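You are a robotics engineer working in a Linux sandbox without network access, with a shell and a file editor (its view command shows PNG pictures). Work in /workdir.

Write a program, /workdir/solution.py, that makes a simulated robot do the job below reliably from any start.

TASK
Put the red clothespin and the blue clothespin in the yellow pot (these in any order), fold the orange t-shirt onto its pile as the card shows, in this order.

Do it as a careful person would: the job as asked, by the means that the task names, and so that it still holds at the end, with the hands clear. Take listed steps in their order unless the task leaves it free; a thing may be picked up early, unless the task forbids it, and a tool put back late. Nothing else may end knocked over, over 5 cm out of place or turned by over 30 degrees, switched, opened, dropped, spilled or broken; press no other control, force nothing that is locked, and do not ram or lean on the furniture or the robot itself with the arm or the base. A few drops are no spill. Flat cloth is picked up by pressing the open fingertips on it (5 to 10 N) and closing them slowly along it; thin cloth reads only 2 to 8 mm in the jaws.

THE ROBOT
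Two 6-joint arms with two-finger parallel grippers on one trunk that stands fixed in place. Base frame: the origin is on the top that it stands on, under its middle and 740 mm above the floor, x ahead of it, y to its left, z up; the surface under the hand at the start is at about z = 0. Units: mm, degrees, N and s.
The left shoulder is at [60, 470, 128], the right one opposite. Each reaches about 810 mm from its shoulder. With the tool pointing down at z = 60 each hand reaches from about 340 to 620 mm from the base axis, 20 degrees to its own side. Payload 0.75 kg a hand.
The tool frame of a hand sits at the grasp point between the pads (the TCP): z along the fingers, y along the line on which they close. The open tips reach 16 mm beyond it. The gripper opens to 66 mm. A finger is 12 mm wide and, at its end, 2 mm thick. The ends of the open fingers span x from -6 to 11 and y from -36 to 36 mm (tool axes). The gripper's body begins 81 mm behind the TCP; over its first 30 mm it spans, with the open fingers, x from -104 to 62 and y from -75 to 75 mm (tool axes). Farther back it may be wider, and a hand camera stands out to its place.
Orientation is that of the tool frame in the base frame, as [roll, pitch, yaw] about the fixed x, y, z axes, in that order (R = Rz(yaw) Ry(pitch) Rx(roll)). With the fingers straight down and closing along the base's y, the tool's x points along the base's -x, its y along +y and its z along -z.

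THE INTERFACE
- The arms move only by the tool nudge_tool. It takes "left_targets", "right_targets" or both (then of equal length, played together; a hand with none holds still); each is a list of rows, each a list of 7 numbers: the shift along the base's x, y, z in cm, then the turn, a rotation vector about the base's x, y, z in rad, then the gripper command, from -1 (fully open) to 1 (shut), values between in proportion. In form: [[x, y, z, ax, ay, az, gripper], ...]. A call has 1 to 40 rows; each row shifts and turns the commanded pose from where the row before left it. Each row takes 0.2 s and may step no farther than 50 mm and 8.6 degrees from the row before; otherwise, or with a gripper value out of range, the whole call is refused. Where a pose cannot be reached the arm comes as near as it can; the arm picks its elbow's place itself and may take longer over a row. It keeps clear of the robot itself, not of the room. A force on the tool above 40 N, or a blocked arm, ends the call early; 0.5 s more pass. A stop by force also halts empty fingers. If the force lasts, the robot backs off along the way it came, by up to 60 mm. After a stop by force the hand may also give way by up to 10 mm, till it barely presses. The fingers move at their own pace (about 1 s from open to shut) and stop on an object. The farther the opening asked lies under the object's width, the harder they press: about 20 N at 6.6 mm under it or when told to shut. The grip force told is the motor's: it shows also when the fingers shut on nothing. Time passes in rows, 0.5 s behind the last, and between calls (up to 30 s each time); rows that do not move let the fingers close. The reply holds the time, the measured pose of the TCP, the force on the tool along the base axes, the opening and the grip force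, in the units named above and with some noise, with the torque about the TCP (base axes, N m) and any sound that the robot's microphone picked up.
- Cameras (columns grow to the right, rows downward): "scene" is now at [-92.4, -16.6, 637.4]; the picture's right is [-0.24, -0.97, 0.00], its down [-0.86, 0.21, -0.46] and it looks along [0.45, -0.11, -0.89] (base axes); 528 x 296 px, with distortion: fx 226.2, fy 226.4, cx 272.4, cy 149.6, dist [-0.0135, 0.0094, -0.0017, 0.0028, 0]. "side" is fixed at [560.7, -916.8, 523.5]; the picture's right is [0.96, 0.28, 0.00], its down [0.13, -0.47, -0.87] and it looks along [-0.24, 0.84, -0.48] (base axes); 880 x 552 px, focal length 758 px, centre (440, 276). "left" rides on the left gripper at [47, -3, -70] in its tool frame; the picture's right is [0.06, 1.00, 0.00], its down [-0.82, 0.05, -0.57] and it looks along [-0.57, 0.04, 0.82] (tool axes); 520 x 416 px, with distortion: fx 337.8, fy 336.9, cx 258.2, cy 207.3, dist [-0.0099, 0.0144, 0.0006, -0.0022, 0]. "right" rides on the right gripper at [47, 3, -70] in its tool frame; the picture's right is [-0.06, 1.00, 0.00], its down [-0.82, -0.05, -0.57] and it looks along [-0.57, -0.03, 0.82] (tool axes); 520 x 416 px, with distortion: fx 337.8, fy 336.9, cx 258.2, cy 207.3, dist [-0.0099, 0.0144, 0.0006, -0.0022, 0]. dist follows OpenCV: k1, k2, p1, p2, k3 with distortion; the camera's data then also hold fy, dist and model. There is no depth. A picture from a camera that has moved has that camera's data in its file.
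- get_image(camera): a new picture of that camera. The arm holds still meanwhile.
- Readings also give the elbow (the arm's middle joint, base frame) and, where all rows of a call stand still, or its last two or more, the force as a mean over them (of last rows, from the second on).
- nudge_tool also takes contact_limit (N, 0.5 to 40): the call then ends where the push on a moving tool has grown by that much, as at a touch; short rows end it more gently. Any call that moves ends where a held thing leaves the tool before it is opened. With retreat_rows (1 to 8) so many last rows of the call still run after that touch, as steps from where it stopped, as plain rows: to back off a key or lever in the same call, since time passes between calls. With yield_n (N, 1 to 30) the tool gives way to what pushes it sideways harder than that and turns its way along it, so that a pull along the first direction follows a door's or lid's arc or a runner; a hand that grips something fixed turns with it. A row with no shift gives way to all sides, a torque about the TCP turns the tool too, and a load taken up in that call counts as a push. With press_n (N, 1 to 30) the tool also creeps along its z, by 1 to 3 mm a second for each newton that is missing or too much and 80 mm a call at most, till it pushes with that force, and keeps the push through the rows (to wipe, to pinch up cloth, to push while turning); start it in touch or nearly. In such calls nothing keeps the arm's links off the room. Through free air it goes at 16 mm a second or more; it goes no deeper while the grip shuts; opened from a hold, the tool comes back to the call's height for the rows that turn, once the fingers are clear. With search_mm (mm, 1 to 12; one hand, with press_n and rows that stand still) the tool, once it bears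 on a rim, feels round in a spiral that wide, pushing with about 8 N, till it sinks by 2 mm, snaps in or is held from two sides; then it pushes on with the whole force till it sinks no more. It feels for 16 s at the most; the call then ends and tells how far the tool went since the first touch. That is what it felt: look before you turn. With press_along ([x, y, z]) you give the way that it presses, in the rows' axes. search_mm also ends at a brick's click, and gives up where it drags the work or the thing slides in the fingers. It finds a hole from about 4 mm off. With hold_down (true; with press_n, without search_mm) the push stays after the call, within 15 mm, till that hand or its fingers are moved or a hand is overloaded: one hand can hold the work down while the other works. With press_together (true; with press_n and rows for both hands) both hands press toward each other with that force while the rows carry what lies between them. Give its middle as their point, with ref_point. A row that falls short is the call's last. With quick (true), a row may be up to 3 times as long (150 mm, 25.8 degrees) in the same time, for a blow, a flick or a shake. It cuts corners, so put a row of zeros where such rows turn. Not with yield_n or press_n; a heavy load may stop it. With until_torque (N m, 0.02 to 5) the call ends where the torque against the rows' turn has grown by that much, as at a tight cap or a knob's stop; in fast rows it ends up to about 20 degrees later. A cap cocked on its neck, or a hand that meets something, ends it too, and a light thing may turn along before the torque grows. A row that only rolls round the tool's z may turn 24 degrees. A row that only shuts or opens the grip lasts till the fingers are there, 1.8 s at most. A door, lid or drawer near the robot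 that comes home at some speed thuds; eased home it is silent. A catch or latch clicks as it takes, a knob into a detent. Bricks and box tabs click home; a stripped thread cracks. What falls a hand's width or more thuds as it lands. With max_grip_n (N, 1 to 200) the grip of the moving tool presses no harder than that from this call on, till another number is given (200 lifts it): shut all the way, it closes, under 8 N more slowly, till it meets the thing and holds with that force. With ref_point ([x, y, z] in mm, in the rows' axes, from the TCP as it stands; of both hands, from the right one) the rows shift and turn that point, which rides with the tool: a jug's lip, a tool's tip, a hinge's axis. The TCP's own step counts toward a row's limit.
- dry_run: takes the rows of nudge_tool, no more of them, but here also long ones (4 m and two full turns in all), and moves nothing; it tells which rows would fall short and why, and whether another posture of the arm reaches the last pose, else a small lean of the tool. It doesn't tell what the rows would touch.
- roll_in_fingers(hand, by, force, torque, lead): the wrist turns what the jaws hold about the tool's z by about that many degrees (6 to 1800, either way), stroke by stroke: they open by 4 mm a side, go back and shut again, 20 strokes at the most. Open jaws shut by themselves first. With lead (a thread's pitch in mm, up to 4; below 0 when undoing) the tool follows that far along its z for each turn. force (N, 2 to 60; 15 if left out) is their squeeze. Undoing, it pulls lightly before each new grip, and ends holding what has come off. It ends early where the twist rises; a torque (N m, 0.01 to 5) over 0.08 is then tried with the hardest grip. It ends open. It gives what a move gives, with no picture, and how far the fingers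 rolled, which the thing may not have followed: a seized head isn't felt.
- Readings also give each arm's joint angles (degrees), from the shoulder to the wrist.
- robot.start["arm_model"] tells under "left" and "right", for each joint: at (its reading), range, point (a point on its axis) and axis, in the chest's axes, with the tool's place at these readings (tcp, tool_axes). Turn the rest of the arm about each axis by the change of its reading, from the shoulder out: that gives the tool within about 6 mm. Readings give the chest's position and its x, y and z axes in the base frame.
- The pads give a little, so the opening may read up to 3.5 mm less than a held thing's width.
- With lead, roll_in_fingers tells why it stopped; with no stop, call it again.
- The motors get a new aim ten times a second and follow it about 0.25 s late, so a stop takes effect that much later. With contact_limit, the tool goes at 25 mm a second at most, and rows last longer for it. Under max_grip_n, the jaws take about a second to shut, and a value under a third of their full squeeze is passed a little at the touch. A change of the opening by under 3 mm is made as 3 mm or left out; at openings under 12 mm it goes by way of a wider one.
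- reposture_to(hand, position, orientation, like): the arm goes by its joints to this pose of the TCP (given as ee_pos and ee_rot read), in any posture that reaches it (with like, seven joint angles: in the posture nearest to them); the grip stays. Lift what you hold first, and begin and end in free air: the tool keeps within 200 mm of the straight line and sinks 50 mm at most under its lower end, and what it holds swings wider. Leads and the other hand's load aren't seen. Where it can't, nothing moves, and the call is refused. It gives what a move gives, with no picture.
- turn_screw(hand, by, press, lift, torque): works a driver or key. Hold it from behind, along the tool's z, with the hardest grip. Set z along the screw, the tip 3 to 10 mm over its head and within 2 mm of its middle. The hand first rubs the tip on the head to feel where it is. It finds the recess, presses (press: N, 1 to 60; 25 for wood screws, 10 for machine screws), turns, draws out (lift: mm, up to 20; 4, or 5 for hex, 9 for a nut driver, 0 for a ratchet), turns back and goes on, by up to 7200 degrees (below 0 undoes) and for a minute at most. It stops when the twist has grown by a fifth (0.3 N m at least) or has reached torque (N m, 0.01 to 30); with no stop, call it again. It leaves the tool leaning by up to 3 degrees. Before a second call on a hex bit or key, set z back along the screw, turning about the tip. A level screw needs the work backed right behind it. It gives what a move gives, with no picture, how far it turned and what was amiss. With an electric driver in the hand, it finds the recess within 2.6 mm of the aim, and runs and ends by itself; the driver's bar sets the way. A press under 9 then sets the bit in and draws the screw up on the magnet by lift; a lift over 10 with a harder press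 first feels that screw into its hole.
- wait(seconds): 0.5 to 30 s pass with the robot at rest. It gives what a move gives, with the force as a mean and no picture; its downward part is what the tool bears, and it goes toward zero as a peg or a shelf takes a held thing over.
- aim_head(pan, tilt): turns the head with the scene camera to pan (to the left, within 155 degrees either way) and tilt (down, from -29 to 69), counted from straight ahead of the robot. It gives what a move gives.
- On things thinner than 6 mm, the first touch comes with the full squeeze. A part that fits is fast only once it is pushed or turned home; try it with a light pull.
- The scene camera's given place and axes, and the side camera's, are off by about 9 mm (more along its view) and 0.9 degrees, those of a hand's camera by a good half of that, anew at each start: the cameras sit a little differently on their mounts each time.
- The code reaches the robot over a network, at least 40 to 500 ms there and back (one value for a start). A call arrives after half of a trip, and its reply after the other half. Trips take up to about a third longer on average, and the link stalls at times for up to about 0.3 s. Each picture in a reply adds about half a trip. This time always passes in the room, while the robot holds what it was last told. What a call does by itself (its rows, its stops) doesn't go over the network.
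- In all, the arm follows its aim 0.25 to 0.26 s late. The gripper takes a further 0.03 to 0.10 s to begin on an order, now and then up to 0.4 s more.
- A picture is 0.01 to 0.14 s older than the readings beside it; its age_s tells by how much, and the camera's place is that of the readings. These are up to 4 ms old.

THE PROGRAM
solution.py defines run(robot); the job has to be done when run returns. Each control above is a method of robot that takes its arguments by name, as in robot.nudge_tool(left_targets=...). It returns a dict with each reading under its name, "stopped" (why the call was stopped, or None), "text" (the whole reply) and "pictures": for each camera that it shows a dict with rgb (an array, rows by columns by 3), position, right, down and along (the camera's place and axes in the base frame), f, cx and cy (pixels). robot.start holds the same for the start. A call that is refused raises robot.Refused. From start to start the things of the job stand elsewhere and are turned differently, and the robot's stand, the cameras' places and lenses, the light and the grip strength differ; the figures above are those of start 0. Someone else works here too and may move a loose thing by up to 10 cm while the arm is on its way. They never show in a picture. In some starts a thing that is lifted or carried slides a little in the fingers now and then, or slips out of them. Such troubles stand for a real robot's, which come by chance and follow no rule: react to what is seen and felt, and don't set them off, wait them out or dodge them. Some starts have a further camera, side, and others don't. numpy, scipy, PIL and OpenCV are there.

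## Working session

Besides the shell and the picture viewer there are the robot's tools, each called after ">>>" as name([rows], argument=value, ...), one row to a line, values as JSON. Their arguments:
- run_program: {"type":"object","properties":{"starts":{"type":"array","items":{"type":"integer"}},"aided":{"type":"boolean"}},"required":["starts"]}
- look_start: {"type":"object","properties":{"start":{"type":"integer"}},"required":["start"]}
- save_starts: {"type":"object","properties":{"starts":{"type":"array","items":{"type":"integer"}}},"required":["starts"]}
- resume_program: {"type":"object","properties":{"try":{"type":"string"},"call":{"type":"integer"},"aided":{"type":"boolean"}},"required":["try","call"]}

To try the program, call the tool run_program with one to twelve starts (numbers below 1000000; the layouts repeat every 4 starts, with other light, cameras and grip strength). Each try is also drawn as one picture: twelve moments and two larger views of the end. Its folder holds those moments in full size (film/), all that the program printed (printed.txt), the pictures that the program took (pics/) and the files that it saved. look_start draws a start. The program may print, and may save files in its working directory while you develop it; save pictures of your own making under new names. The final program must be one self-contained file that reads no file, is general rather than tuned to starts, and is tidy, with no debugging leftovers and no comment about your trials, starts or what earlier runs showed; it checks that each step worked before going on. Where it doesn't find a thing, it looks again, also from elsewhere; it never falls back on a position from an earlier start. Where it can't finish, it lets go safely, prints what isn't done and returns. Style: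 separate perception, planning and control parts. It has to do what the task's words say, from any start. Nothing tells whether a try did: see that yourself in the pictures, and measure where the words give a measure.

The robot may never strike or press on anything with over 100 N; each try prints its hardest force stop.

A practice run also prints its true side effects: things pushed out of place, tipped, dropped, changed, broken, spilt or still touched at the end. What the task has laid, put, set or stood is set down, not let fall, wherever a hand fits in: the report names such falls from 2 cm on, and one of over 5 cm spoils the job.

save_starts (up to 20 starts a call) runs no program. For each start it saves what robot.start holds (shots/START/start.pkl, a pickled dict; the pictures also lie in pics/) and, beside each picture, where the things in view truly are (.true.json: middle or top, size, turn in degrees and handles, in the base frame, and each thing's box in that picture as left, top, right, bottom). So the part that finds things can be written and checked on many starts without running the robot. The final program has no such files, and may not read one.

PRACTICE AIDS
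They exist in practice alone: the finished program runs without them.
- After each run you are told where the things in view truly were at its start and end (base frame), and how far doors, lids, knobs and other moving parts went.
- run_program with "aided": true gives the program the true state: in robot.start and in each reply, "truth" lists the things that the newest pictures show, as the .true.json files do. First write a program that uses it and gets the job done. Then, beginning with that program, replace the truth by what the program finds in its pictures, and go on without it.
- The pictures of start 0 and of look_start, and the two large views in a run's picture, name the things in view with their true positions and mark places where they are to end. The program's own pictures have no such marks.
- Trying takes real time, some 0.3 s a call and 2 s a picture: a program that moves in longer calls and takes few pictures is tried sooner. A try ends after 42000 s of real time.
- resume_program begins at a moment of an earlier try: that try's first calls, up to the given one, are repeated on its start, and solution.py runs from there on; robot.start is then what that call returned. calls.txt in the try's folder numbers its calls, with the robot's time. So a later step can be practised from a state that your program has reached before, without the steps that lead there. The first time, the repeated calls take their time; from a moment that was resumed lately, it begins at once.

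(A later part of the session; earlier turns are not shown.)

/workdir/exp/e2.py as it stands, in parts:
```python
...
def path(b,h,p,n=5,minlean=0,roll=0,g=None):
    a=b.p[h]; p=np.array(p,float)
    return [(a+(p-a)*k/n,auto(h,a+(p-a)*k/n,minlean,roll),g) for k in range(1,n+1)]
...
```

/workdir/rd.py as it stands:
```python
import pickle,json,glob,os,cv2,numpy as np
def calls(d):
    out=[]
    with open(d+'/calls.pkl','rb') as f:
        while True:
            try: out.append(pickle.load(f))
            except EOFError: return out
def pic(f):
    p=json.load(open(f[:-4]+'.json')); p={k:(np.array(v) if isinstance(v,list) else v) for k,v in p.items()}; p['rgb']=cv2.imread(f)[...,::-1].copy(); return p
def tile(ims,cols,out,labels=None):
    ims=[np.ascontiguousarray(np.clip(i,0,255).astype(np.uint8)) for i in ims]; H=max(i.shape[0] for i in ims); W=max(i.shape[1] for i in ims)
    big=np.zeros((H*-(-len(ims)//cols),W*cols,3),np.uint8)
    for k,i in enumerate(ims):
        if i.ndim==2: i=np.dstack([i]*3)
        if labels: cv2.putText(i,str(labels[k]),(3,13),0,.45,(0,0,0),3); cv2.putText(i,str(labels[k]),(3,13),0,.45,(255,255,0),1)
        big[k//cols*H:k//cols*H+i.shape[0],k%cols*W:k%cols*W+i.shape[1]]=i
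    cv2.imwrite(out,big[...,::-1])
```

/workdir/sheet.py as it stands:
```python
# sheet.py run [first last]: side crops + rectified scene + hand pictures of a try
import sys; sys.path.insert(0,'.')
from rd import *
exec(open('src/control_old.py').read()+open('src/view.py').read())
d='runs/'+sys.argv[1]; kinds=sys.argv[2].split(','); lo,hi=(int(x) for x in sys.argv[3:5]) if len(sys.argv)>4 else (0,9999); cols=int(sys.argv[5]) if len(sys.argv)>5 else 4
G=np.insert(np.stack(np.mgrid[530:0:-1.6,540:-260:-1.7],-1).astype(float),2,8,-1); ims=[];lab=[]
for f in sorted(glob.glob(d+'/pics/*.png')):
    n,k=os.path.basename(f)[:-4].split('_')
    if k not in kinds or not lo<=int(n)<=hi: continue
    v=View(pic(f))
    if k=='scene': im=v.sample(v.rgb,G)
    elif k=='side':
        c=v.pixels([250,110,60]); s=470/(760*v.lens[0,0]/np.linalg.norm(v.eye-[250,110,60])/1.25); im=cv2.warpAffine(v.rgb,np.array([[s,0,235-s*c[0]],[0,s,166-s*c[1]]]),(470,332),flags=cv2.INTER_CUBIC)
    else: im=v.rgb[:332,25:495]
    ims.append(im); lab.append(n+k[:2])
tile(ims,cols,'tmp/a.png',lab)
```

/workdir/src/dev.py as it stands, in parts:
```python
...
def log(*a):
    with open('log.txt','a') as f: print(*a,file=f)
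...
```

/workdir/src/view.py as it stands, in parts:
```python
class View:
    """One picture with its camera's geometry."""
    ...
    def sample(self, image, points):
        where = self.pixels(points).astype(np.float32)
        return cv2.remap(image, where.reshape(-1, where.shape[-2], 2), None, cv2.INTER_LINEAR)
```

```bash
cd /workdir; cat sim/cloth.py sim/mesh.py sim/robot.py
```

```text
import numpy as np, os, sys
sys.path.insert(0,os.path.dirname(__file__))
import jit, mesh
STEP=float(os.environ.get('STEP',15))
UV,SIDE,TRI,PANEL,POLY=mesh.build(STEP)
N=len(UV); NT=len(TRI); NK=256; DT=1/2000.; SUB=10
f4=lambda *s: np.zeros((*s,4),'f'); i4=lambda *s: np.zeros(s,'i4')
X=f4(N+NK); X0=f4(N+NK); V=f4(N+NK); ACC=f4(N); KT=f4(NK); KON=i4(NK)
U=f4(N); U[:,:2]=UV; SD=SIDE.astype('i4'); T=np.ascontiguousarray(TRI,'i4'); PN=(PANEL*2-1).astype('i4')
area=np.abs(np.linalg.det(UV[T[:,1:]]-UV[T[:,:1]]))/2
M=np.zeros(N); np.add.at(M,T.ravel(),np.repeat(area/3,3)); M=np.maximum(M,M.mean()*.6)
W=np.zeros(N+NK,'f'); W[:N]=1/M
ed={}
for t,(a,b,c) in enumerate(T):
    for p,q,r in ((a,b,c),(b,c,a),(c,a,b)): ed.setdefault((min(p,q),max(p,q)),[]).append((r,t))
def spread(rows):
    # order constraints so that neighbours in the list share no vertex
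    col=[]; used=[set() for _ in range(N)]
    for r in rows:
        k=0
        while any(k in used[v] for v in r): k+=1
        col.append(k); [used[v].add(k) for v in r]
    return np.argsort(col,kind='stable')
E=np.array(list(ed),'i4'); E=np.ascontiguousarray(E[spread(E)]); NE=len(E)
EL=np.linalg.norm(UV[E[:,0]]-UV[E[:,1]],axis=1).astype('f')
EW=(W[E]/W[E].sum(1,keepdims=True)).astype('f')
bi=[];bk=[];bs=[];sm=[]
def cot(a,b): return (a@b)/abs(a[0]*b[1]-a[1]*b[0])
for (p,q),l in ed.items():
    if len(l)<2: continue
    (r,t0),(s,t1)=l
    x0,x1,x2,x3=UV[[p,q,r,s]]; e0=x1-x0
    c01,c02,c03,c04=cot(e0,x2-x0),cot(e0,x3-x0),cot(-e0,x2-x1),cot(-e0,x3-x1)
    bi.append((p,q,r,s)); bk.append((c03+c04,c01+c02,-c01-c03,-c02-c04)); bs.append(1/(area[t0]+area[t1])); sm.append(PANEL[t0]!=PANEL[t1])
o=spread(bi); BI=np.array(bi,'i4')[o].copy(); BK=np.array(bk,'f')[o].copy(); BS=np.array(bs)[o]; SM=np.array(sm)[o]; NB=len(BI); BC=f4(NB)
PAR=np.zeros(16,'f')   # 0 h,1 mu cloth,2 mu table,3 air damp,4 compress,5 edge x,6 viscosity,7 finger mu
def params(c=24.,h=2.2,mu=.5,mut=.5,damp=2.5,comp=.25,seam=0.,visc=.02):
    PAR[:5]=h,mu,mut,damp,comp; PAR[6]=visc; PAR[7]=.6
    k=9810*c**3*BS*np.where(SM,seam,1.)*DT*DT
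    BC[:]=BK*W[BI]*(k/(1+k*(BK**2*W[BI]).sum(1)))[:,None]
params(); PAR[5]=480
BOX=f4(6,5); NBOX=i4(1)       # centre, 3 axes, half sizes
MAXC=60000; CI=i4(MAXC,4); CB=f4(MAXC); CN=f4(MAXC); NC=i4(1); CS=np.zeros(MAXC,'f')
PREV=i4(N+NK,12); NPREV=i4(N+NK); TMP=i4(12)
MAXP=400; PI=i4(MAXP,3); PB=f4(MAXP); P0=f4(MAXP); P1=f4(MAXP); NP=i4(1)
HS=8192; HEAD=i4(HS+1); CELL=i4(N+NK); ORD=i4(N+NK); CELLS=12.
CAND=i4(MAXC,2); SGN=i4(N+NK,12); NSGN=i4(N+NK)
def _hash(i:'i',j:'i',k:'i')->'i':
    return ((i&31)+((j&15)<<5)+((k&15)<<9))
def broad():
    h=PAR[0]; tt=DT*SUB*1.3
    for i in range(HS+1): HEAD[i]=0
    for i in range(N+NK):
        c=HS
        if i<N or KON[max(i-N,0)]>0:
            p=X[i]*(1/CELLS)+400.0
            c=_hash(int(p.x),int(p.y),int(p.z))
        CELL[i]=c; HEAD[c]+=1; NSGN[i]=0
    for i in range(1,HS+1): HEAD[i]+=HEAD[i-1]
    for i in range(N+NK):
        HEAD[CELL[i]]-=1; ORD[HEAD[CELL[i]]]=i
    n=0
    for t in range(NT):
        a=T[t,0]; b=T[t,1]; c=T[t,2]; xa=X[a]; e1=X[b]-xa; e2=X[c]-xa
        vt=(V[a]+V[b]+V[c])*0.33333
        m=h+1.0+min(norm(vt)*tt,4.0)
        lo=xa+min(min(e1,e2),vec())-m; hi=xa+max(max(e1,e2),vec())+m
        nn=cross(e1,e2); l2=dot(nn,nn)+1e-6; nr=nn*(1/sqrt(l2)); g1=cross(e2,nn)*(1/l2); g2=cross(nn,e1)*(1/l2)
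        l=lo*(1/CELLS)+400.0; u=hi*(1/CELLS)+400.0
        for k in range(int(l.z),int(u.z)+1):
            for j in range(int(l.y),int(u.y)+1):
                for i in range(int(l.x),int(u.x)+1):
                    q=_hash(i,j,k)
                    for s in range(HEAD[q],HEAD[q+1]):
                        v=ORD[s]; r=X[v]-xa; d=dot(r,nr); b1=dot(r,g1); b2=dot(r,g2); b0=1-b1-b2
                        if min(min(b1,b2),b0)>-0.09 and abs(d)<h+6 and v!=a and v!=b and v!=c:
                            if abs(d)<h+0.8+abs(dot(V[v]-vt,nr))*tt and n<MAXC and NSGN[v]<12:
                                sg=1 if d>0 else -1
                                if abs(d)<h:
                                    for z in range(NPREV[v]):
                                        if (PREV[v,z]>>1)==t: sg=(PREV[v,z]&1)*2-1
                                b0=max(b0,0.0); b1=max(b1,0.0); b2=max(b2,0.0); w=1/(b0+b1+b2); b0*=w; b1*=w; b2*=w
                                hh=h
                                if v<N:
                                    du=norm(U[a]*b0+U[b]*b1+U[c]*b2-U[v])
                                    if SD[v]*PN[t]>=0:
                                        if du<7: continue
                                    elif du<8 and abs(d)<h*1.3: sg=-1
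                                    if SD[v]*PN[t]<0 and du<20:
                                        hh=h*(1.0-0.8*(b0*(SD[a]==0)+b1*(SD[b]==0)+b2*(SD[c]==0)))
                                else: hh=h*0.5+1.0
                                SGN[v,NSGN[v]]=t*2+(sg>0); NSGN[v]+=1
                                CI[n,0]=v; CI[n,1]=a; CI[n,2]=b; CI[n,3]=c
                                CB[n]=vec(b0,b1,b2,1/(W[v]+W[a]*b0*b0+W[b]*b1*b1+W[c]*b2*b2)); CN[n]=nr*sg; CS[n]=hh
                                n+=1
    NC[0]=n
    for i in range(N+NK):
        NPREV[i]=NSGN[i]
        for z in range(NSGN[i]): PREV[i,z]=SGN[i,z]
def _slide(p:'v',p0:'v',n:'v',d:'f',mu:'f')->'v':
    r=p-p0; r=r-n*dot(r,n)
    return p+n*d-r*min(1.0,mu*d/(norm(r)+1e-9))
def run(frames:'i'):
    tot=frames*SUB; h=PAR[0]; comp=PAR[4]; hh=h*0.5
    for k in range(NK): V[N+k]=(KT[k]-X[N+k])*(1/(DT*tot))
    for st in range(tot):
        if st%SUB==0:
            for k in range(NE):
                a=E[k,0]; b=E[k,1]; dv=(V[b]-V[a])*PAR[6]
                V[a]+=dv; V[b]-=dv
            broad()
        dm=1-PAR[3]*DT
        for i in range(N):
            X0[i]=X[i]; X[i]+=(V[i]*dm+(ACC[i]+vec(0,0,-9810))*DT)*DT
        for i in range(N,N+NK):
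            X0[i]=X[i]; X[i]+=V[i]*DT
        for k in range(NB):
            a=BI[k,0]; b=BI[k,1]; c=BI[k,2]; d=BI[k,3]; xa=X[a]; xb=X[b]; xc=X[c]; xd=X[d]
            r=(xb-xa)*BK[k,1]+(xc-xa)*BK[k,2]+(xd-xa)*BK[k,3]
            X[a]=xa-r*BC[k,0]; X[b]=xb-r*BC[k,1]; X[c]=xc-r*BC[k,2]; X[d]=xd-r*BC[k,3]
        for k in range(NE):
            a=E[k,0]; b=E[k,1]; r=X[b]-X[a]; s=1-EL[k]/(norm(r)+1e-6)
            r=r*max(s,s*comp)
            X[a]+=r*EW[k,0]; X[b]-=r*EW[k,1]
        for k in range(NP[0]):
            a=PI[k,0]; b=PI[k,1]; c=PI[k,2]; w=PB[k]
            r=(P0[k]+(P1[k]-P0[k])*((st+1)/tot)-X[a]*w.x-X[b]*w.y-X[c]*w.z)*(w.w/dot(w,w))
            r=r*min(1.0,8.0/(norm(r)+1e-6))
            X[a]+=r*w.x; X[b]+=r*w.y; X[c]+=r*w.z
        for k in range(NC[0]):
            v=CI[k,0]; a=CI[k,1]; b=CI[k,2]; c=CI[k,3]; w=CB[k]; n=CN[k]
            r=X[v]-X[a]*w.x-X[b]*w.y-X[c]*w.z; pen=min(CS[k]-dot(r,n),0.35)
            if pen>0:
                r=r-(X0[v]-X0[a]*w.x-X0[b]*w.y-X0[c]*w.z); r=r-n*dot(r,n)
                r=(n*pen-r*min(1.0,PAR[1]*pen/(norm(r)+1e-9)))*w.w
                X[v]+=r*W[v]; X[a]-=r*(W[a]*w.x); X[b]-=r*(W[b]*w.y); X[c]-=r*(W[c]*w.z)
        for i in range(N):
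            p=X[i]
            if p.z<95:
                if p.z<hh and p.z>-30 and p.x<PAR[5]+3:
                    if p.x<PAR[5]-5: p=_slide(p,X0[i],vec(0,0,1),hh-p.z,PAR[2])
                    else:
                        r=vec(p.x-PAR[5]+5,0,max(p.z+8-hh,0.0)); s=norm(r)+1e-6
                        if s<8: p=_slide(p,X0[i],r*(1/s),8-s,PAR[2])
                if p.x<48 and abs(p.y)<48:
                    s=sqrt(p.x*p.x+p.y*p.y)+1e-6
                    if s<48: p=_slide(p,X0[i],vec(p.x/s,p.y/s,0),min(48-s,1.0),0.3)
            for k in range(NBOX[0]):
                r=p-BOX[k,0]
                if dot(r,r)<BOX[k,4,3]:
                    x=dot(r,BOX[k,1]); y=dot(r,BOX[k,2]); z=dot(r,BOX[k,3])
                    px=BOX[k,4,0]+hh-abs(x); py=BOX[k,4,1]+hh-abs(y); pz=BOX[k,4,2]+hh-abs(z); s=min(min(px,py),pz)
                    if s>0:
                        n=BOX[k,3]*(1.0 if z>0 else -1.0)
                        if s==px: n=BOX[k,1]*(1.0 if x>0 else -1.0)
                        elif s==py: n=BOX[k,2]*(1.0 if y>0 else -1.0)
                        p=_slide(p,X0[i],n,min(s,1.0),BOX[k,0,3])
            p=p*vec(1,1,1,0); X[i]=p; r=(p-X0[i])*(1/DT); V[i]=r*min(1.0,2500.0/(norm(r)+1e-3))
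RAYT=i4(64); RAYB=f4(64)
def ray(ox:'f',oy:'f',oz:'f',dx:'f',dy:'f',dz:'f',ln:'f')->'i':
    o=vec(ox,oy,oz); d=vec(dx,dy,dz); n=0
    for t in range(NT):
        a=X[T[t,0]]; s=o-a
        if dot(s,s)>(ln+30)*(ln+30): continue
        e1=X[T[t,1]]-a; e2=X[T[t,2]]-a; p=cross(d,e2); det=dot(e1,p)
        if abs(det)<1e-6: continue
        u=dot(s,p)/det; q=cross(s,e1); v=dot(d,q)/det; z=dot(e2,q)/det
        if u>=0 and v>=0 and u+v<=1 and z>=0 and z<=ln and n<64:
            RAYT[n]=t; RAYB[n]=vec(1-u-v,u,v,z); n+=1
    return n
def raster(P:'pv',F:'pi',nf:'i',w:'i',h:'i',ID:'pi',B:'pv'):
    """P: (col,row,1/depth); B: barycentrics and 1/depth (must be zeroed)"""
    for t in range(nf):
        a=P[F[3*t]]; b=P[F[3*t+1]]; c=P[F[3*t+2]]
        if min(min(a.z,b.z),c.z)<=0: continue
        det=(b.x-a.x)*(c.y-a.y)-(b.y-a.y)*(c.x-a.x)
        if abs(det)<1e-9: continue
        lo=max(min(min(a,b),c),vec()); hi=min(max(max(a,b),c),vec(w-1,h-1))
        if lo.x>hi.x or lo.y>hi.y: continue
        for y in range(int(lo.y),int(hi.y)+1):
            for x in range(int(lo.x),int(hi.x)+1):
                u=((x-a.x)*(c.y-a.y)-(y-a.y)*(c.x-a.x))/det; v=((b.x-a.x)*(y-a.y)-(b.y-a.y)*(x-a.x))/det
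                if u>=0 and v>=0 and u+v<=1:
                    p=(1-u-v)*a.z; q=u*b.z; r=v*c.z; z=p+q+r
                    if z>B[y*w+x].w:
                        B[y*w+x]=vec(p/z,q/z,r/z,z); ID[y*w+x]=t
J=jit.compile(_hash,broad,_slide,run,ray,raster)
def hits(o,d,ln):
    n=J.ray(*map(float,o),*map(float,d),float(ln)); return RAYT[:n].copy(),RAYB[:n].copy()
def flat(x=260,y=0,yaw=90,up=True,z=0):
    a=np.radians(yaw); s=1 if up else -1
    u=UV[:,0]*s; v=UV[:,1]-212     # yaw = direction from hem to collar
    X[:N,0]=x+v*np.cos(a)+u*np.sin(a); X[:N,1]=y+v*np.sin(a)-u*np.cos(a); X[:N,2]=z+PAR[0]*(1+.5*SIDE*s); V[:]=0; NPREV[:]=0; NP[0]=0
def vid(u,v,side=None):
    d=np.linalg.norm(UV-[u,v],axis=1)
    if side is not None: d=d+1e3*(SIDE*side<0)
    return int(d.argmin())
KEYS=[vid(*p) for p in (POLY[1],POLY[-1],POLY[-4],POLY[4],POLY[7])]
if __name__=='__main__':
    import time
    flat(); t=time.time(); J.run(150); print(N,time.time()-t,NC,X[:N,2].max())
    for key in (KEYS[0],KEYS[2],vid(0,250)):
        flat(); PI[0]=key; PB[0]=(1,0,0,1); NP[0]=1; P1[0]=X[key]; t=time.time()
        for k in range(200):
            P0[0]=P1[0]
            if k<140: P1[0,2]+=4
            J.run(4)
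        print(time.time()-t,NC,(P1[0,2]-X[KEYS,2]).round(),np.ptp(X[:N,:3],axis=0),np.abs(V[:N]).max())
import numpy as np, cv2
from scipy.spatial import Delaunay
# half outline (u across, v from hem), mm
HALF = np.array([(0,0),(155,0),(156,250),(194,238),(248,315),(146,382),(52,425),(0,416)],float)
OPEN = [True,False,False,True,False,False,True]     # is the edge after each point an opening
SCOOP = 52.
def build(step=15., half=None):
    H = HALF if half is None else half
    poly = np.vstack([H, (H[1:-1]*[-1,1])[::-1]]); op = OPEN+OPEN[::-1]
    pts=[]; seam=[]
    for i in range(len(poly)):
        a,b=poly[i],poly[(i+1)%len(poly)]; n=max(1,round(np.linalg.norm(b-a)/step))
        for k in range(n):
            pts.append(a+(b-a)*k/n); seam.append((not op[i]) or (k==0 and not op[i-1]))
    nw,top=H[6]
    for t in np.linspace(0,np.pi,13)[1:-1]: pts.append(np.array([nw*np.cos(t),top-SCOOP*np.sin(t)])); seam.append(False)
    fixed=np.array(pts); nb=len(pts); pc=poly.astype('f').reshape(-1,1,2)
    for j,v in enumerate(np.arange(step*.866,460,step*.866)):
        for u in (np.arange(-30,31)+.5*(j%2))*step:
            if cv2.pointPolygonTest(pc,(float(u),float(v)),True)>step*.55 and np.linalg.norm(fixed-[u,v],axis=1).min()>step*.6:
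                pts.append(np.array([u,v])); seam.append(False)
    P=np.array(pts); seam=np.array(seam)
    for it in range(6):
        F=Delaunay(P).simplices
        c=P[F].mean(1); e1=P[F[:,1]]-P[F[:,0]]; e2=P[F[:,2]]-P[F[:,0]]; ar=e1[:,0]*e2[:,1]-e1[:,1]*e2[:,0]
        F[ar<0]=F[ar<0][:,::-1]
        F=F[np.array([cv2.pointPolygonTest(pc,(float(x),float(y)),True)>.5 for x,y in c])&(abs(ar)>5)]
        if it<5:
            acc=np.zeros_like(P); w=np.zeros(len(P))
            for k in range(3): np.add.at(acc,F[:,k],P[F].mean(1)); np.add.at(w,F[:,k],1)
            P[nb:]=(acc/np.maximum(w,1)[:,None])[nb:]
    c=P[F].mean(1); front=F[(c[:,0]/nw)**2+((c[:,1]-top)/SCOOP)**2>1]
    n=len(P); idx=np.where(seam,np.arange(n),np.arange(n)+n)
    T=np.vstack([F[:,::-1],idx[front]]); panel=np.r_[np.zeros(len(F)),np.ones(len(front))].astype(int)   # 1 = front, its normal +z when face up
    UV=np.vstack([P,P]); side=np.r_[np.where(seam,0,-1),np.ones(n)].astype(int)
    used=np.unique(T); m=-np.ones(2*n,int); m[used]=np.arange(len(used))
    return UV[used],side[used],m[T],panel,poly
if __name__=='__main__':
    UV,side,T,panel,poly=build(); print(len(UV),len(T))
"""Stand-in for the robot with my own cloth model."""
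import sys,os,math,pickle,time
sys.path[:0]=[os.path.dirname(__file__),'/workdir/src']
import numpy as np, cv2
from scipy.spatial.transform import Rotation as Rot
import cloth as C, render as RD
from control_old import joints,SHOULDER,orient,about,UP,HANDS,compass,point
FZ=np.array([15,10,5,0,-6,-12,-19,-26,-34,-42,-50,-60.]); FP=np.array([(x,s,z) for s in(-1,1) for x in(-4.5,4.5) for z in FZ]+[(0,s*2,z) for s in (-1,1) for z in FZ[3:]])
LAY=[(520,(298,400,88),(259,-334,101)),(520,(318,414,73),(251,-377,71)),(520,(369,414,82),(251,-357,81)),(470,(334,453,93),(180,-294,83))]
class Hand: pass
class Robot:
    class Refused(Exception): pass
    def __init__(s,seed=0,state='heap',aided=False,out=None,cloth=None,noise=1.):
        s.rng=r=np.random.default_rng(seed); s.t=0; s.out=out; s.n=0; s.aided=aided; s.warn=[]; s.lat=r.uniform(.05,.5); s.film=[]; s.nextf=0; s.noise=noise
        if out: os.makedirs(out,exist_ok=True); os.system(f'rm -f {out}/*')
        s.edge,s.pile,s.pot=LAY[seed%4]; C.PAR[5]=s.edge; C.params(**(cloth or {})); C.KON[:]=0; C.NP[0]=0; C.ACC[:]=0
        s.pan,s.tilt=r.uniform(-30,5),r.uniform(50,65); s.f=r.uniform(190,255); s.light=(r.uniform(-.5,.5),r.uniform(-.5,.5),1)
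        s.err={c:(r.normal(0,4*noise if c=='scene' else 2*noise,3),Rot.from_rotvec(r.normal(0,np.radians(.55 if c=='scene' else .3)*noise,3)).as_matrix()) for c in ('scene',)+HANDS}
        s.h={}
        for k,n in enumerate(HANDS):
            h=s.h[n]=Hand(); h.cp=np.array([300.,430*(1-2*k),300]); h.cR=orient(); h.cg=66.; h.p=h.cp.copy(); h.R=h.cR.copy(); h.g=66.; h.pins=[]; h.tips=[]; h.k=k*128; h.floor=0
            h.dp=r.normal(0,2.5*noise,3); h.dR=Rot.from_rotvec(r.normal(0,np.radians(1.8)*noise,3)).as_matrix(); h.layers=0; h.touch=False; h.stop=0
        C.NBOX[0]=0
        if isinstance(state,str) and state=='heap': s.heap()
        elif isinstance(state,tuple): C.flat(*state)
        else: C.X[:C.N,:3]=state; C.V[:]=0; C.NPREV[:]=0
        C.NBOX[0]=4
        s.setbox(0,(*s.pile[:2],21),about(UP,s.pile[2]),(94,114,21),.7); s.setbox(1,(*s.pot[:2],20),about(UP,s.pot[2]),(55,55,20),.4)
        s.push(); C.X[C.N:]=C.KT; s.still=0; s.advance(.2)
        s.start=s.reply(); s.start['pictures']={c:s.image(c,False) for c in ('scene',)}
    def heap(s):
        r=s.rng; C.PAR[5]=2000; C.flat(600,0,r.uniform(0,360),r.random()<.5); k=r.integers(C.N); C.PI[0]=k; C.PB[0]=(1,0,0,1); C.NP[0]=1; C.P1[0]=C.X[k]
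        for i in range(220):
            C.P0[0]=C.P1[0]
            if i<70: C.P1[0,2]+=8
            elif i>100: C.P1[0,2]-=4; C.P1[0,:2]+=1.5*compass(i*9)
            C.J.run(4)
        C.NP[0]=0; C.J.run(150); C.X[:C.N,:2]+=np.array([s.edge-200,r.uniform(-20,60)])-C.X[:C.N,:2].mean(0); C.PAR[5]=s.edge
    def setbox(s,k,c,R,half,mu):
        C.BOX[k,0]=(*c,mu); C.BOX[k,1:4,:3]=R.T; C.BOX[k,4]=(*half,(np.linalg.norm(half)+3)**2)
    def true(s,h): return h.p+h.dp,h.dR@h.R
    def surface(s,xy):
        q=about(UP,-s.pile[2])[:2,:2]@(xy-np.array(s.pile[:2]))
        return 42. if abs(q[0])<94 and abs(q[1])<114 else (0. if xy[0]<s.edge else -700)
    def tipsw(s,h):
        p,R=s.true(h); return [p+R@[0,k*(h.g/2+1),16] for k in(-1,1)]
    def clearance(s,h):
        out=[]
        for q in s.tipsw(h):
            z=s.surface(q[:2]); t,b=C.hits((q[0],q[1],z+40),(0,0,-1),41); out.append(q[2]-z-(len(t)*C.PAR[0] if not h.pins else 0))
        return out
    def push(s):
        n=0
        for j,h in enumerate(s.h.values()):
            p,R=s.true(h); L=FP.copy(); L[:,1]=np.sign(FP[:,1])*(h.g/2+1+(abs(FP[:,1])>1)*(16-FP[:,2])*.18)
            C.KT[h.k:h.k+len(L),:3]=p+L@R.T; on=np.ones(len(L),bool)
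            if h.tips or h.pins: on=FP[:,2]<(-15 if h.pins else 8)
            for k in(-1,1):
                a=p+R@[0,k*(h.g/2+1+76*.18),-60]; b=p+R@[0,k*(h.g/2+1),15]; t,bb=C.hits(a,(b-a)/np.linalg.norm(b-a),np.linalg.norm(b-a))
                if len(t): on&=~((np.sign(FP[:,1])==k)&(FP[:,2]>bb[:,3].min()-60-12))
            C.KON[h.k:h.k+len(L)]=on; s.setbox(2+j,p+R@[-10,0,-121],R,(45,75,40),.3)
            for pins,slide in((h.pins,0),(h.tips,1)):
                for t,b,l,k,z in pins:
                    if n>=C.MAXP: break
                    q=p+R@(l+[0,k*(h.g/2),0])
                    if slide: q[2]=z
                    C.PI[n]=C.T[t]; C.PB[n]=(*b,.8); C.P0[n,:3]=C.X[C.T[t],:3].T@b if not hasattr(h,'prev') else h.prev.get((t,b[0]),C.X[C.T[t],:3].T@b); C.P1[n,:3]=q; n+=1
                    h.__dict__.setdefault('prev',{})[(t,b[0])]=q
        C.NP[0]=n
    def rays(s,h,zs=(14,9,4,-2,-8,-14)):
        p,R=s.true(h); out=[]; most=0
        for x in(-5,0,5):
            for z in zs:
                t,b=C.hits(p+R@[x,-h.g/2-1.5,z],R[:,1],h.g+3); most=max(most,len(t))
                out+=[(tt,bb[:3].astype(float),np.array([x,bb[3]-h.g/2-1.5,z]),0,0) for tt,bb in zip(t,b)]
        return out,most
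    def fingers(s,h,dt):
        if h.cg<h.g-.05 and not h.pins:
            cl=s.clearance(h)
            for k,q,c in zip((-1,1),s.tipsw(h),cl):
                if c<2.5 and h.touch and not any(t[3]==k for t in h.tips):
                    p,R=s.true(h)
                    for x in(-4,4):
                        o=q+R[:,0]*x; z=s.surface(q[:2]); t,b=C.hits((o[0],o[1],z+30),(0,0,-1),31)
                        for tt,bb in zip(t,b):
                            w=C.X[C.T[tt],:3].T@bb[:3]; h.tips.append((tt,bb[:3].astype(float),R.T@(w-p)-[0,k*h.g/2,0],k,w[2]))
            if h.tips:
                p,R=s.true(h); l=(C.X[:C.N,:3]-p)@R; C.ACC[:,2]=np.where((abs(l[:,1])<h.g/2-4)&(abs(l[:,0])<25)&(l[:,2]>0)&(h.g>15),40000,C.ACC[:,2])
            h.g=max(h.cg,h.g-70*dt)
            if h.g<30:
                pins,n=s.rays(h)
                if (n or h.tips) and h.g<=max(n,2)*C.PAR[0]*1.05+2:
                    p,R=s.true(h); h.pins=pins[::max(1,len(pins)//50)]+[(t,b,R.T@(C.X[C.T[t],:3].T@b-p),0,0) for t,b,*_ in h.tips]; h.tips=[]; h.layers=max(n,2); h.prev={}
        elif h.cg>h.g+.05:
            h.g=min(h.cg,h.g+70*dt); h.pins=[]; h.tips=[]; h.prev={}
    def advance(s,T,press=()):
        dt=.02
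        for _ in range(int(round(T/dt))):
            C.ACC[:]=0; busy=False
            for n,h in s.h.items():
                a=1-math.exp(-dt/.15); old=h.p.copy(); g=h.g
                if n in press:
                    c=min(s.clearance(h))
                    if c>0 and h.cg>=h.g-.05: h.cp=h.cp+h.cR[:,2]*16*dt
                h.p=h.p+(h.cp-h.p)*a; h.R=Rot.from_rotvec(Rot.from_matrix(h.cR@h.R.T).as_rotvec()*a).as_matrix()@h.R
                if h.p[2]<110:
                    c=min(s.clearance(h)) if not h.tips else min(q[2]-s.surface(q[:2]) for q in s.tipsw(h))-2*C.PAR[0]
                    h.touch=c<.8 or bool(h.tips)
                    if c<0: h.p[2]-=c
                    if h.p[2]-h.cp[2]>25: s.warning(n+' presses hard')
                else: h.touch=False
                s.fingers(h,dt); busy|=np.linalg.norm(C.X[:C.N,:3]-h.p,axis=1).min()<130
            s.push(); s.t+=dt
            s.still=0 if busy or np.abs(C.V[:C.N]).max()>15 else s.still+1
            if s.still<15: C.J.run(4)
            else: C.X[C.N:]=C.KT
            if s.out and s.t>=s.nextf and s.film is not None: s.film.append((s.t,C.X[:C.N,:3].copy(),s.things())); s.nextf=s.t+.49
    def warning(s,w):
        if not s.warn or s.warn[-1][1]!=w: s.warn.append((round(s.t,1),w))
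    def nudge_tool(s,left_targets=None,right_targets=None,quick=False,press_n=None,contact_limit=None,**kw):
        rows={n:r for n,r in zip(HANDS,(left_targets,right_targets)) if r is not None}; L={len(r) for r in rows.values()}; assert len(L)==1 and max(L)<=40
        s.advance(s.lat/2); pr=tuple(rows) if press_n else (); text=''; stopped=None
        for i in range(max(L)):
            for n,r in rows.items():
                q=np.array(r[i]); k=3 if quick else 1; h=s.h[n]
                if np.linalg.norm(q[:3])>5*k or np.linalg.norm(q[3:6])>.1501*k or abs(q[6])>1: raise s.Refused(str(q))
                j=joints(n,h.cp+q[:3]*10,Rot.from_rotvec(q[3:6]).as_matrix()@h.cR)
                if j is None or j[1]>70 or j[1]<-104 or j[2]>178 or j[4]>126 or j[4]<9 or abs(j[3])>175 or abs(j[5])>175: s.warning(f'{n} joint limit {None if j is None else j.round()} at {h.cp.round()}'[:16] if s.warn and s.t-s.warn[-1][0]<1 else f'{n} joint limit {None if j is None else j.round()} at {h.cp.round()}')
                h.cg=(1-q[6])*33
            for k in range(2):
                for n,r in rows.items(): h=s.h[n]; h.cp=h.cp+np.array(r[i][:3])*5; h.cR=Rot.from_rotvec(np.array(r[i][3:6])/2).as_matrix()@h.cR
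                s.advance(.1,pr)
            if all(not np.any(np.abs(r[i][:6])>1e-9) for r in rows.values()):
                for k in range(16):
                    if all(s.h[n].pins or abs(s.h[n].g-s.h[n].cg)<.1 for n in rows): break
                    s.advance(.1,pr)
            s.collide()
        s.advance(.5,pr); s.advance(s.lat/2); s.n+=1
        for n in pr: s.h[n].cp=s.h[n].p.copy()
        return s.reply()
    def collide(s):
        B=[]
        for n,h in s.h.items():
            pts=h.p+np.array([(x,y,z) for x in(-104,-20,62) for y in(-75,0,75) for z in(-81,-111)]+[(0,0,z) for z in(0,-40,-150,-200)])@h.R.T; B.append(pts)
            if any(q[2]<s.surface(q[:2]) for q in pts): s.warning(n+' body hits table')
            e=s.elbow(n); w=h.p-200*h.R[:,2]; q=np.vstack([pts,e+(w-e)*np.linspace(0,1,8)[:,None]])
            if (np.hypot(q[:,0]+q[:,2]*.2,q[:,1])<np.where(q[:,2]<90,50,30)).any(): s.warning(n+' hits post')
        if np.linalg.norm(B[0][:,None]-B[1],axis=2).min()<35: s.warning('hands collide')
    def elbow(s,n):
        h=s.h[n]; j=joints(n,h.p,h.R)
        if j is None: return (SHOULDER[n]+h.p-200*h.R[:,2])/2
        a=math.radians(j[1]+11.3); return SHOULDER[n]+306*point(compass(j[0])*math.sin(a),math.cos(a))
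    def wait(s,seconds): s.advance(seconds+s.lat); s.n+=1; return s.reply()
    def aim_head(s,pan,tilt): s.pan,s.tilt=pan,tilt; s.advance(1.2); s.n+=1; return s.reply()
    def truth(s):
        X=C.X[:C.N,:3]; return [dict(name='orange t-shirt',centre=X.mean(0).round().tolist(),own_corners=X[C.KEYS[:4]].round().tolist(),neck=X[C.KEYS[4]].round().tolist(),top_z=float(X[:,2].max().round()),lies_open=round(cover(X),2))]
    def reply(s):
        r={'time_s':round(s.t,1),'stopped':None,'text':'','head pan, tilt':[s.pan,s.tilt],'pictures':{}}
        for n,h in s.h.items():
            r[n+'_ee_pos']=h.p.round(1).tolist(); r[n+'_ee_rot']=Rot.from_matrix(h.R).as_euler('xyz',degrees=True).tolist(); r[n+'_finger_gap']=.9*h.layers if h.pins else round(h.g,1); r[n+'_ft_force']=[0,0,0]
        if s.aided: r['truth']=s.truth()
        return r
    def things(s):
        K=(.2,.2,.2); o=[RD.box((s.edge-400,0,-15),np.eye(3),(400,600,15),(.85,.86,.87)),RD.box((*s.pile[:2],31),about(UP,s.pile[2]),(94,114,10),(.6,.8,.62)),RD.box((s.pile[0]-10,s.pile[1],10),about(UP,s.pile[2]-3),(94,114,10),(.25,.42,.6)),
          RD.box((*s.pot[:2],20),about(UP,s.pot[2]),(55,55,20),(.95,.78,.15)),RD.beam((0,0,0),(-8,0,70),38,(.4,.4,.45)),RD.beam((0,0,0),(-110,0,520),16,(.3,.3,.4))]
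        for n,h in s.h.items():
            p,R=s.true(h); e=s.elbow(n); w=p-200*R[:,2]
            o+=[RD.beam(SHOULDER[n]*[1,1,0],SHOULDER[n],70,K),RD.beam(SHOULDER[n],e,22,K),RD.beam(e,w,22,K),RD.box(p+R@[-8,0,-96],R,(30,75,15),K),RD.box(p+R@[-8,0,-150],R,(30,30,50),K)]
            for k in(-1,1):
                v,f,c=RD.box((0,0,0),np.eye(3),(1,1,1),K); v=np.array([(a*(6 if z>0 else 14),k*(h.g/2+(b>0)*(2 if z>0 else 25)),16 if z>0 else -81) for a,b,z in v]); o.append((p+v@R.T,f,c))
        return o
    def camera(s,c):
        if c=='scene':
            R=Rot.from_euler('ZY',[s.pan,s.tilt],degrees=True).as_matrix(); p=np.array([-160,0,716.9])+R@[102.7,0,25]; A=np.c_[-R[:,1],-R[:,2],R[:,0]]; k=dict(f=s.f,cx=266.,cy=149.); size=(528,296); tp,tA=p,A
        else:
            h=s.h[c]; g=1 if c=='left' else -1; A0=np.array([[.06*g,1,0],[-.82,.05*g,-.57],[-.57,.035*g,.82]]).T; u,_,vt=np.linalg.svd(A0); A0=u@vt; o=np.array([47,-3*g,-70.])
            p=h.p+h.R@o; A=h.R@A0; tp,tR=s.true(h); tp=tp+tR@o; tA=tR@A0; k=dict(f=337.8,cx=258.2,cy=207.3); size=(520,416)
        mk=lambda p,A: dict(position=p,right=A[:,0],down=A[:,1],along=A[:,2],fy=k['f'],dist=np.zeros(5),age_s=.04,**k)
        return mk(p,A),mk(tp+s.err[c][0],s.err[c][1]@tA),size
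    def image(s,c,save=True):
        cam,true,size=s.camera(c); cam['rgb']=RD.render(true,s.things(),s.light,s.rng,*size,ss=2 if c=='scene' else 1)
        if s.out and save: cv2.imwrite(f'{s.out}/{s.n:03d}_{c}.png',cam['rgb'][...,::-1])
        return cam
    def get_image(s,camera):
        s.advance(s.lat*1.5); s.n+=1; r={'stopped':None,'text':'taken','pictures':{camera:s.image(camera)} if camera!='side' else {'side':None}}
        if s.aided: r['truth']=s.truth()
        return r
    def movie(s,path,t0=0,t1=1e9,n=24,cols=6,eye=(950,-520,620),at=(280,0,170),size=(320,280),f=400):
        fr=[x for x in s.film if t0<=x[0]<=t1]; fr=[fr[int(i)] for i in np.linspace(0,len(fr)-1,n)]
        z=np.array(at,float)-eye; z/=np.linalg.norm(z); x=np.cross(z,UP); x/=np.linalg.norm(x); cam=dict(position=np.array(eye,float),right=x,down=np.cross(z,x),along=z,f=f,cx=size[0]/2,cy=size[1]/2); ims=[]
        for t,X,th in fr:
            im=RD.render(cam,th,s.light,s.rng,*size,X=X)[...,::-1].copy(); cv2.putText(im,'%.1f'%t,(3,14),0,.5,(0,255,255),1); ims.append(im)
        cv2.imwrite(path,np.vstack([np.hstack(ims[i:i+cols]) for i in range(0,n,cols)]))
def cover(X):
    m=np.zeros((400,400),np.uint8); P=((X[:,:2]-X[:,:2].mean(0))/2+200).round().astype('i4')
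    for t in P[C.T]: cv2.fillConvexPoly(m,t,1)
    return float(m.sum()*4/(C.area[C.PANEL==0].sum()*1.014))
```

```bash
cd /workdir; python3 sheet.py 006_start9 scene,side 0 999 4; cp tmp/a.png tmp/b.png; for s in 0 1 2 3 4 5 6 7 8 9 10 11; do echo -n "$s: "; grep -c . runs/006_start$s/log.txt | tr '\n' ' '; grep -E '^(W|   fit)' runs/006_start$s/log.txt | tr '\n' ';'; echo; done
```

```text
0: 31 W 440.0 hem hand left 0;
1: 35 W 440.0 hem hand right 1;
2: 41 W 440.0 hem hand left 0;   fit [115. 193. 119. 235.  38.] 1.0 -80;
3: 31 W 440.0 hem hand right 1;   fit [230.  61. 134.  35.  60.] 1.0 70;
4: 36 W 440.0 hem hand left 0;   fit [195. 141.  58. 211. 106.] 1.0 -47;
5: 36 W 440.0 hem hand right 0;   fit [ 69. 246.  12. 184.  74.] -1.0 65;
6: 36 W 440.0 hem hand left 0;
7: 32 W 440.0 hem hand right 1;   fit [300.  69. 140. 224. 146.] 1.0 54;
8: 34 W 440.0 hem hand left 0;   fit [154.  90. 104.  58. 116.] 1.0 -46;
9: 31 W 440.0 hem hand right 0;   fit [ 79. 259.  74. 173.  66.] -1.0 70;
10: 37 W 440.0 hem hand left 0;   fit [238. 154. 163. 141. 197.] 1.0 -72;
11: 32 W 440.0 hem hand right 0;   fit [154. 286. 155. 100.  73.] -1.0 61;
```

```bash
cd /workdir; cat > tmp/t1.py <<'E'
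import sys; sys.path.insert(0,'.')
from rd import *
exec(open('src/control_old.py').read()+open('src/view.py').read())
G=np.insert(np.stack(np.mgrid[560:0:-1.7,400:-400:-1.7],-1).astype(float),2,8,-1); ims=[];lab=[]
import re
for s in range(12):
    d=f'runs/006_start{s}'; L=open(d+'/log.txt').read()
    m=re.search(r'^free #(\d+)',L,re.M)
    if not m: continue
    C=calls(d); n=int(m.group(1))
    sc=[c[0] for c in C if c[2]=='get_image' and c[3]['camera']=='scene']
    fs=sorted(glob.glob(d+'/pics/*_scene.png'))
    k=[i for i,c in enumerate(sc) if c>n][0]
    off=len(fs)-len(sc)
    v=View(pic(fs[k+off])); im=v.sample(v.rgb,G).copy()
    t=[t for t in C[sc[k]-1][4]['truth'] if t['name'].startswith('orange')][0]
    for i,p in enumerate(t['own_corners']+[t['neck']]):
        cv2.putText(im,'0123n'[i],(int((400-p[1])/1.7)-5,int((560-p[0])/1.7)+5),0,.55,(0,0,255),2)
    ims.append(im); lab.append(f'{s} {len(fs)} {len(sc)}')
tile(ims,4,'tmp/a.png',lab)
E
python3 tmp/t1.py; ls runs/006_start0/pics | head -50 | tr '\n' ' '
```

```text
000_left.json 000_left.png 000_right.json 000_right.png 000_scene.json 000_scene.png 000_side.json 000_side.png 002_scene.json 002_scene.png 006_scene.json 006_scene.png 007_scene.json 007_scene.png 009_right.json 009_right.png 010_scene.json 010_scene.png 014_scene.json 014_scene.png 015_scene.json 015_scene.png 017_left.json 017_left.png 018_scene.json 018_scene.png 023_scene.json 023_scene.png 024_side.json 024_side.png 029_scene.json 029_scene.png 030_side.json 030_side.png 034_right.json 034_right.png 036_right.json 036_right.png 040_right.json 040_right.png 043_right.json 043_right.png 046_right.json 046_right.png 049_right.json 049_right.png 
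```

View /workdir/tmp/a.png

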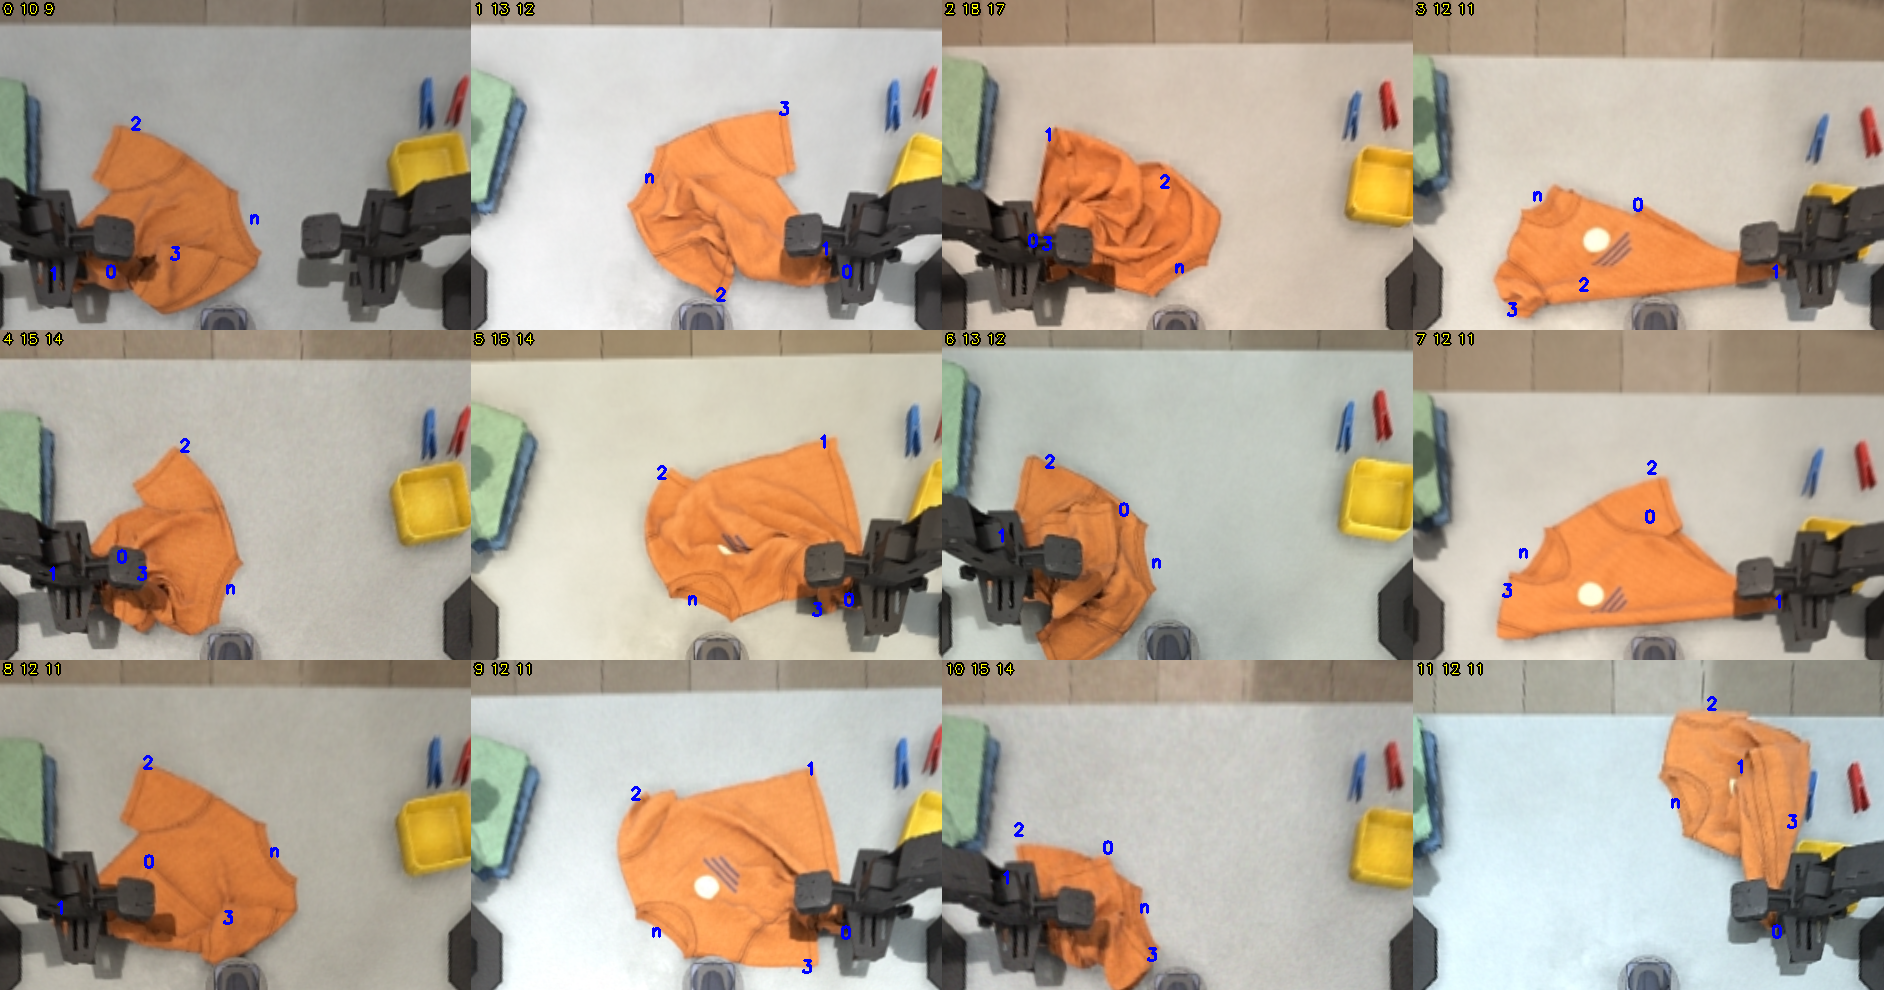

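```bash
cd /workdir; python3 - <<'E'
import glob,os
for r in ('009_start9','011_start9','012_start9'):
    print(r,[os.path.basename(f)[:-4] for f in sorted(glob.glob(f'runs/{r}/pics/*.png'))])
E
python3 sheet.py 009_start9 scene,side 0 999 4; cp tmp/a.png tmp/b1.png; python3 sheet.py 011_start9 scene,side,left,right 0 999 5; cp tmp/a.png tmp/b2.png; cat runs/009_start9/log.txt | cut -c1-220; cat exp/e8.py | tail -20
```

```text
009_start9 ['027_scene', '028_side', '032_scene', '033_side', '035_scene', '036_side', '038_left', '042_right']
011_start9 ['050_left', '051_right', '054_left', '055_right', '057_side', '059_scene', '060_side', '061_left', '062_right', '064_scene', '065_side', '070_left', '071_right', '073_left', '074_right', '077_side', '079_scene', '080_side', '081_left', '082_right', '085_scene', '086_side', '088_left', '092_right', '098_left', '099_right', '102_left', '103_right', '105_side', '107_scene', '108_side', '109_left', '110_right', '113_scene', '114_side', '116_left', '119_right']
012_start9 ['071_left', '072_right', '075_left', '076_right', '078_side', '080_side', '082_left', '083_right', '085_scene', '086_side', '091_left', '092_right', '095_left', '096_right', '098_side', '100_side', '102_left', '103_right', '106_scene', '107_side']
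low #1 t=39.6 real=47 | l [570 174 284] e[ 0 -1 -6] F[-15   7  -9] g2.6 | r [ 568 -195  222] e[-2  5 -8] F[-13  -7  -6] g2.2
   truth [[572, -212, 206], [586, -133, -83], [583, 173, -102], [589, 153, 232], [562, 226, 144]] 0.13 297.0
laid #4 t=44.4 real=109 | l [ 63 176  37] e[3 1 5] F[ 0 -3  4] g2.6 | r [ 121 -202   31] e[ 1 -2  1] F[ 3  6 -1] g2.2
   truth [[116, -219, 16], [399, -156, 6], [435, 172, 10], [107, 145, 6], [179, 228, 2]] 0.88 45.0
free #8 t=49.6 real=152 | l [197 401 300] e[-3  1  0] F[-3  2 -5] g65.9 | r [ 199 -399  297] e[-1  1 -3] F[-1  0 -3] g65.9
   truth [[99, -212, 7], [395, -155, 6], [435, 172, 10], [108, 145, 7], [180, 230, 2]] 0.93 17.0
def go(robot):
    a=Arms(robot); no=(0,0)
    pinch(a,{'left':(P(-108,335),UU,36,no),'right':(P(-142,18),UU,44,no)})
    arc(a,{'left':P(7,335),'right':P(-19,18)},{h:UU for h in HANDS},30)
    pinch(a,{'left':(P(200,325),VV,36,no),'right':(P(143,28),VV,40,no)})
    arc(a,{'left':P(-11,325),'right':P(46,28)},{h:VV for h in HANDS},30); survey(a)
    own={'left':(8,heading(-UU)),'right':(8,heading(UU))}
    pinch(a,{'left':(P(82,20),UU,50,own['left']),'right':(P(-82,20),UU,50,own['right'])},z0=38)
    arc(a,{'left':P(80,372),'right':P(-80,372)},{h:UU for h in HANDS},0,.6,42,own); survey(a)
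    a.move({'left':[(None,)*3]})
```

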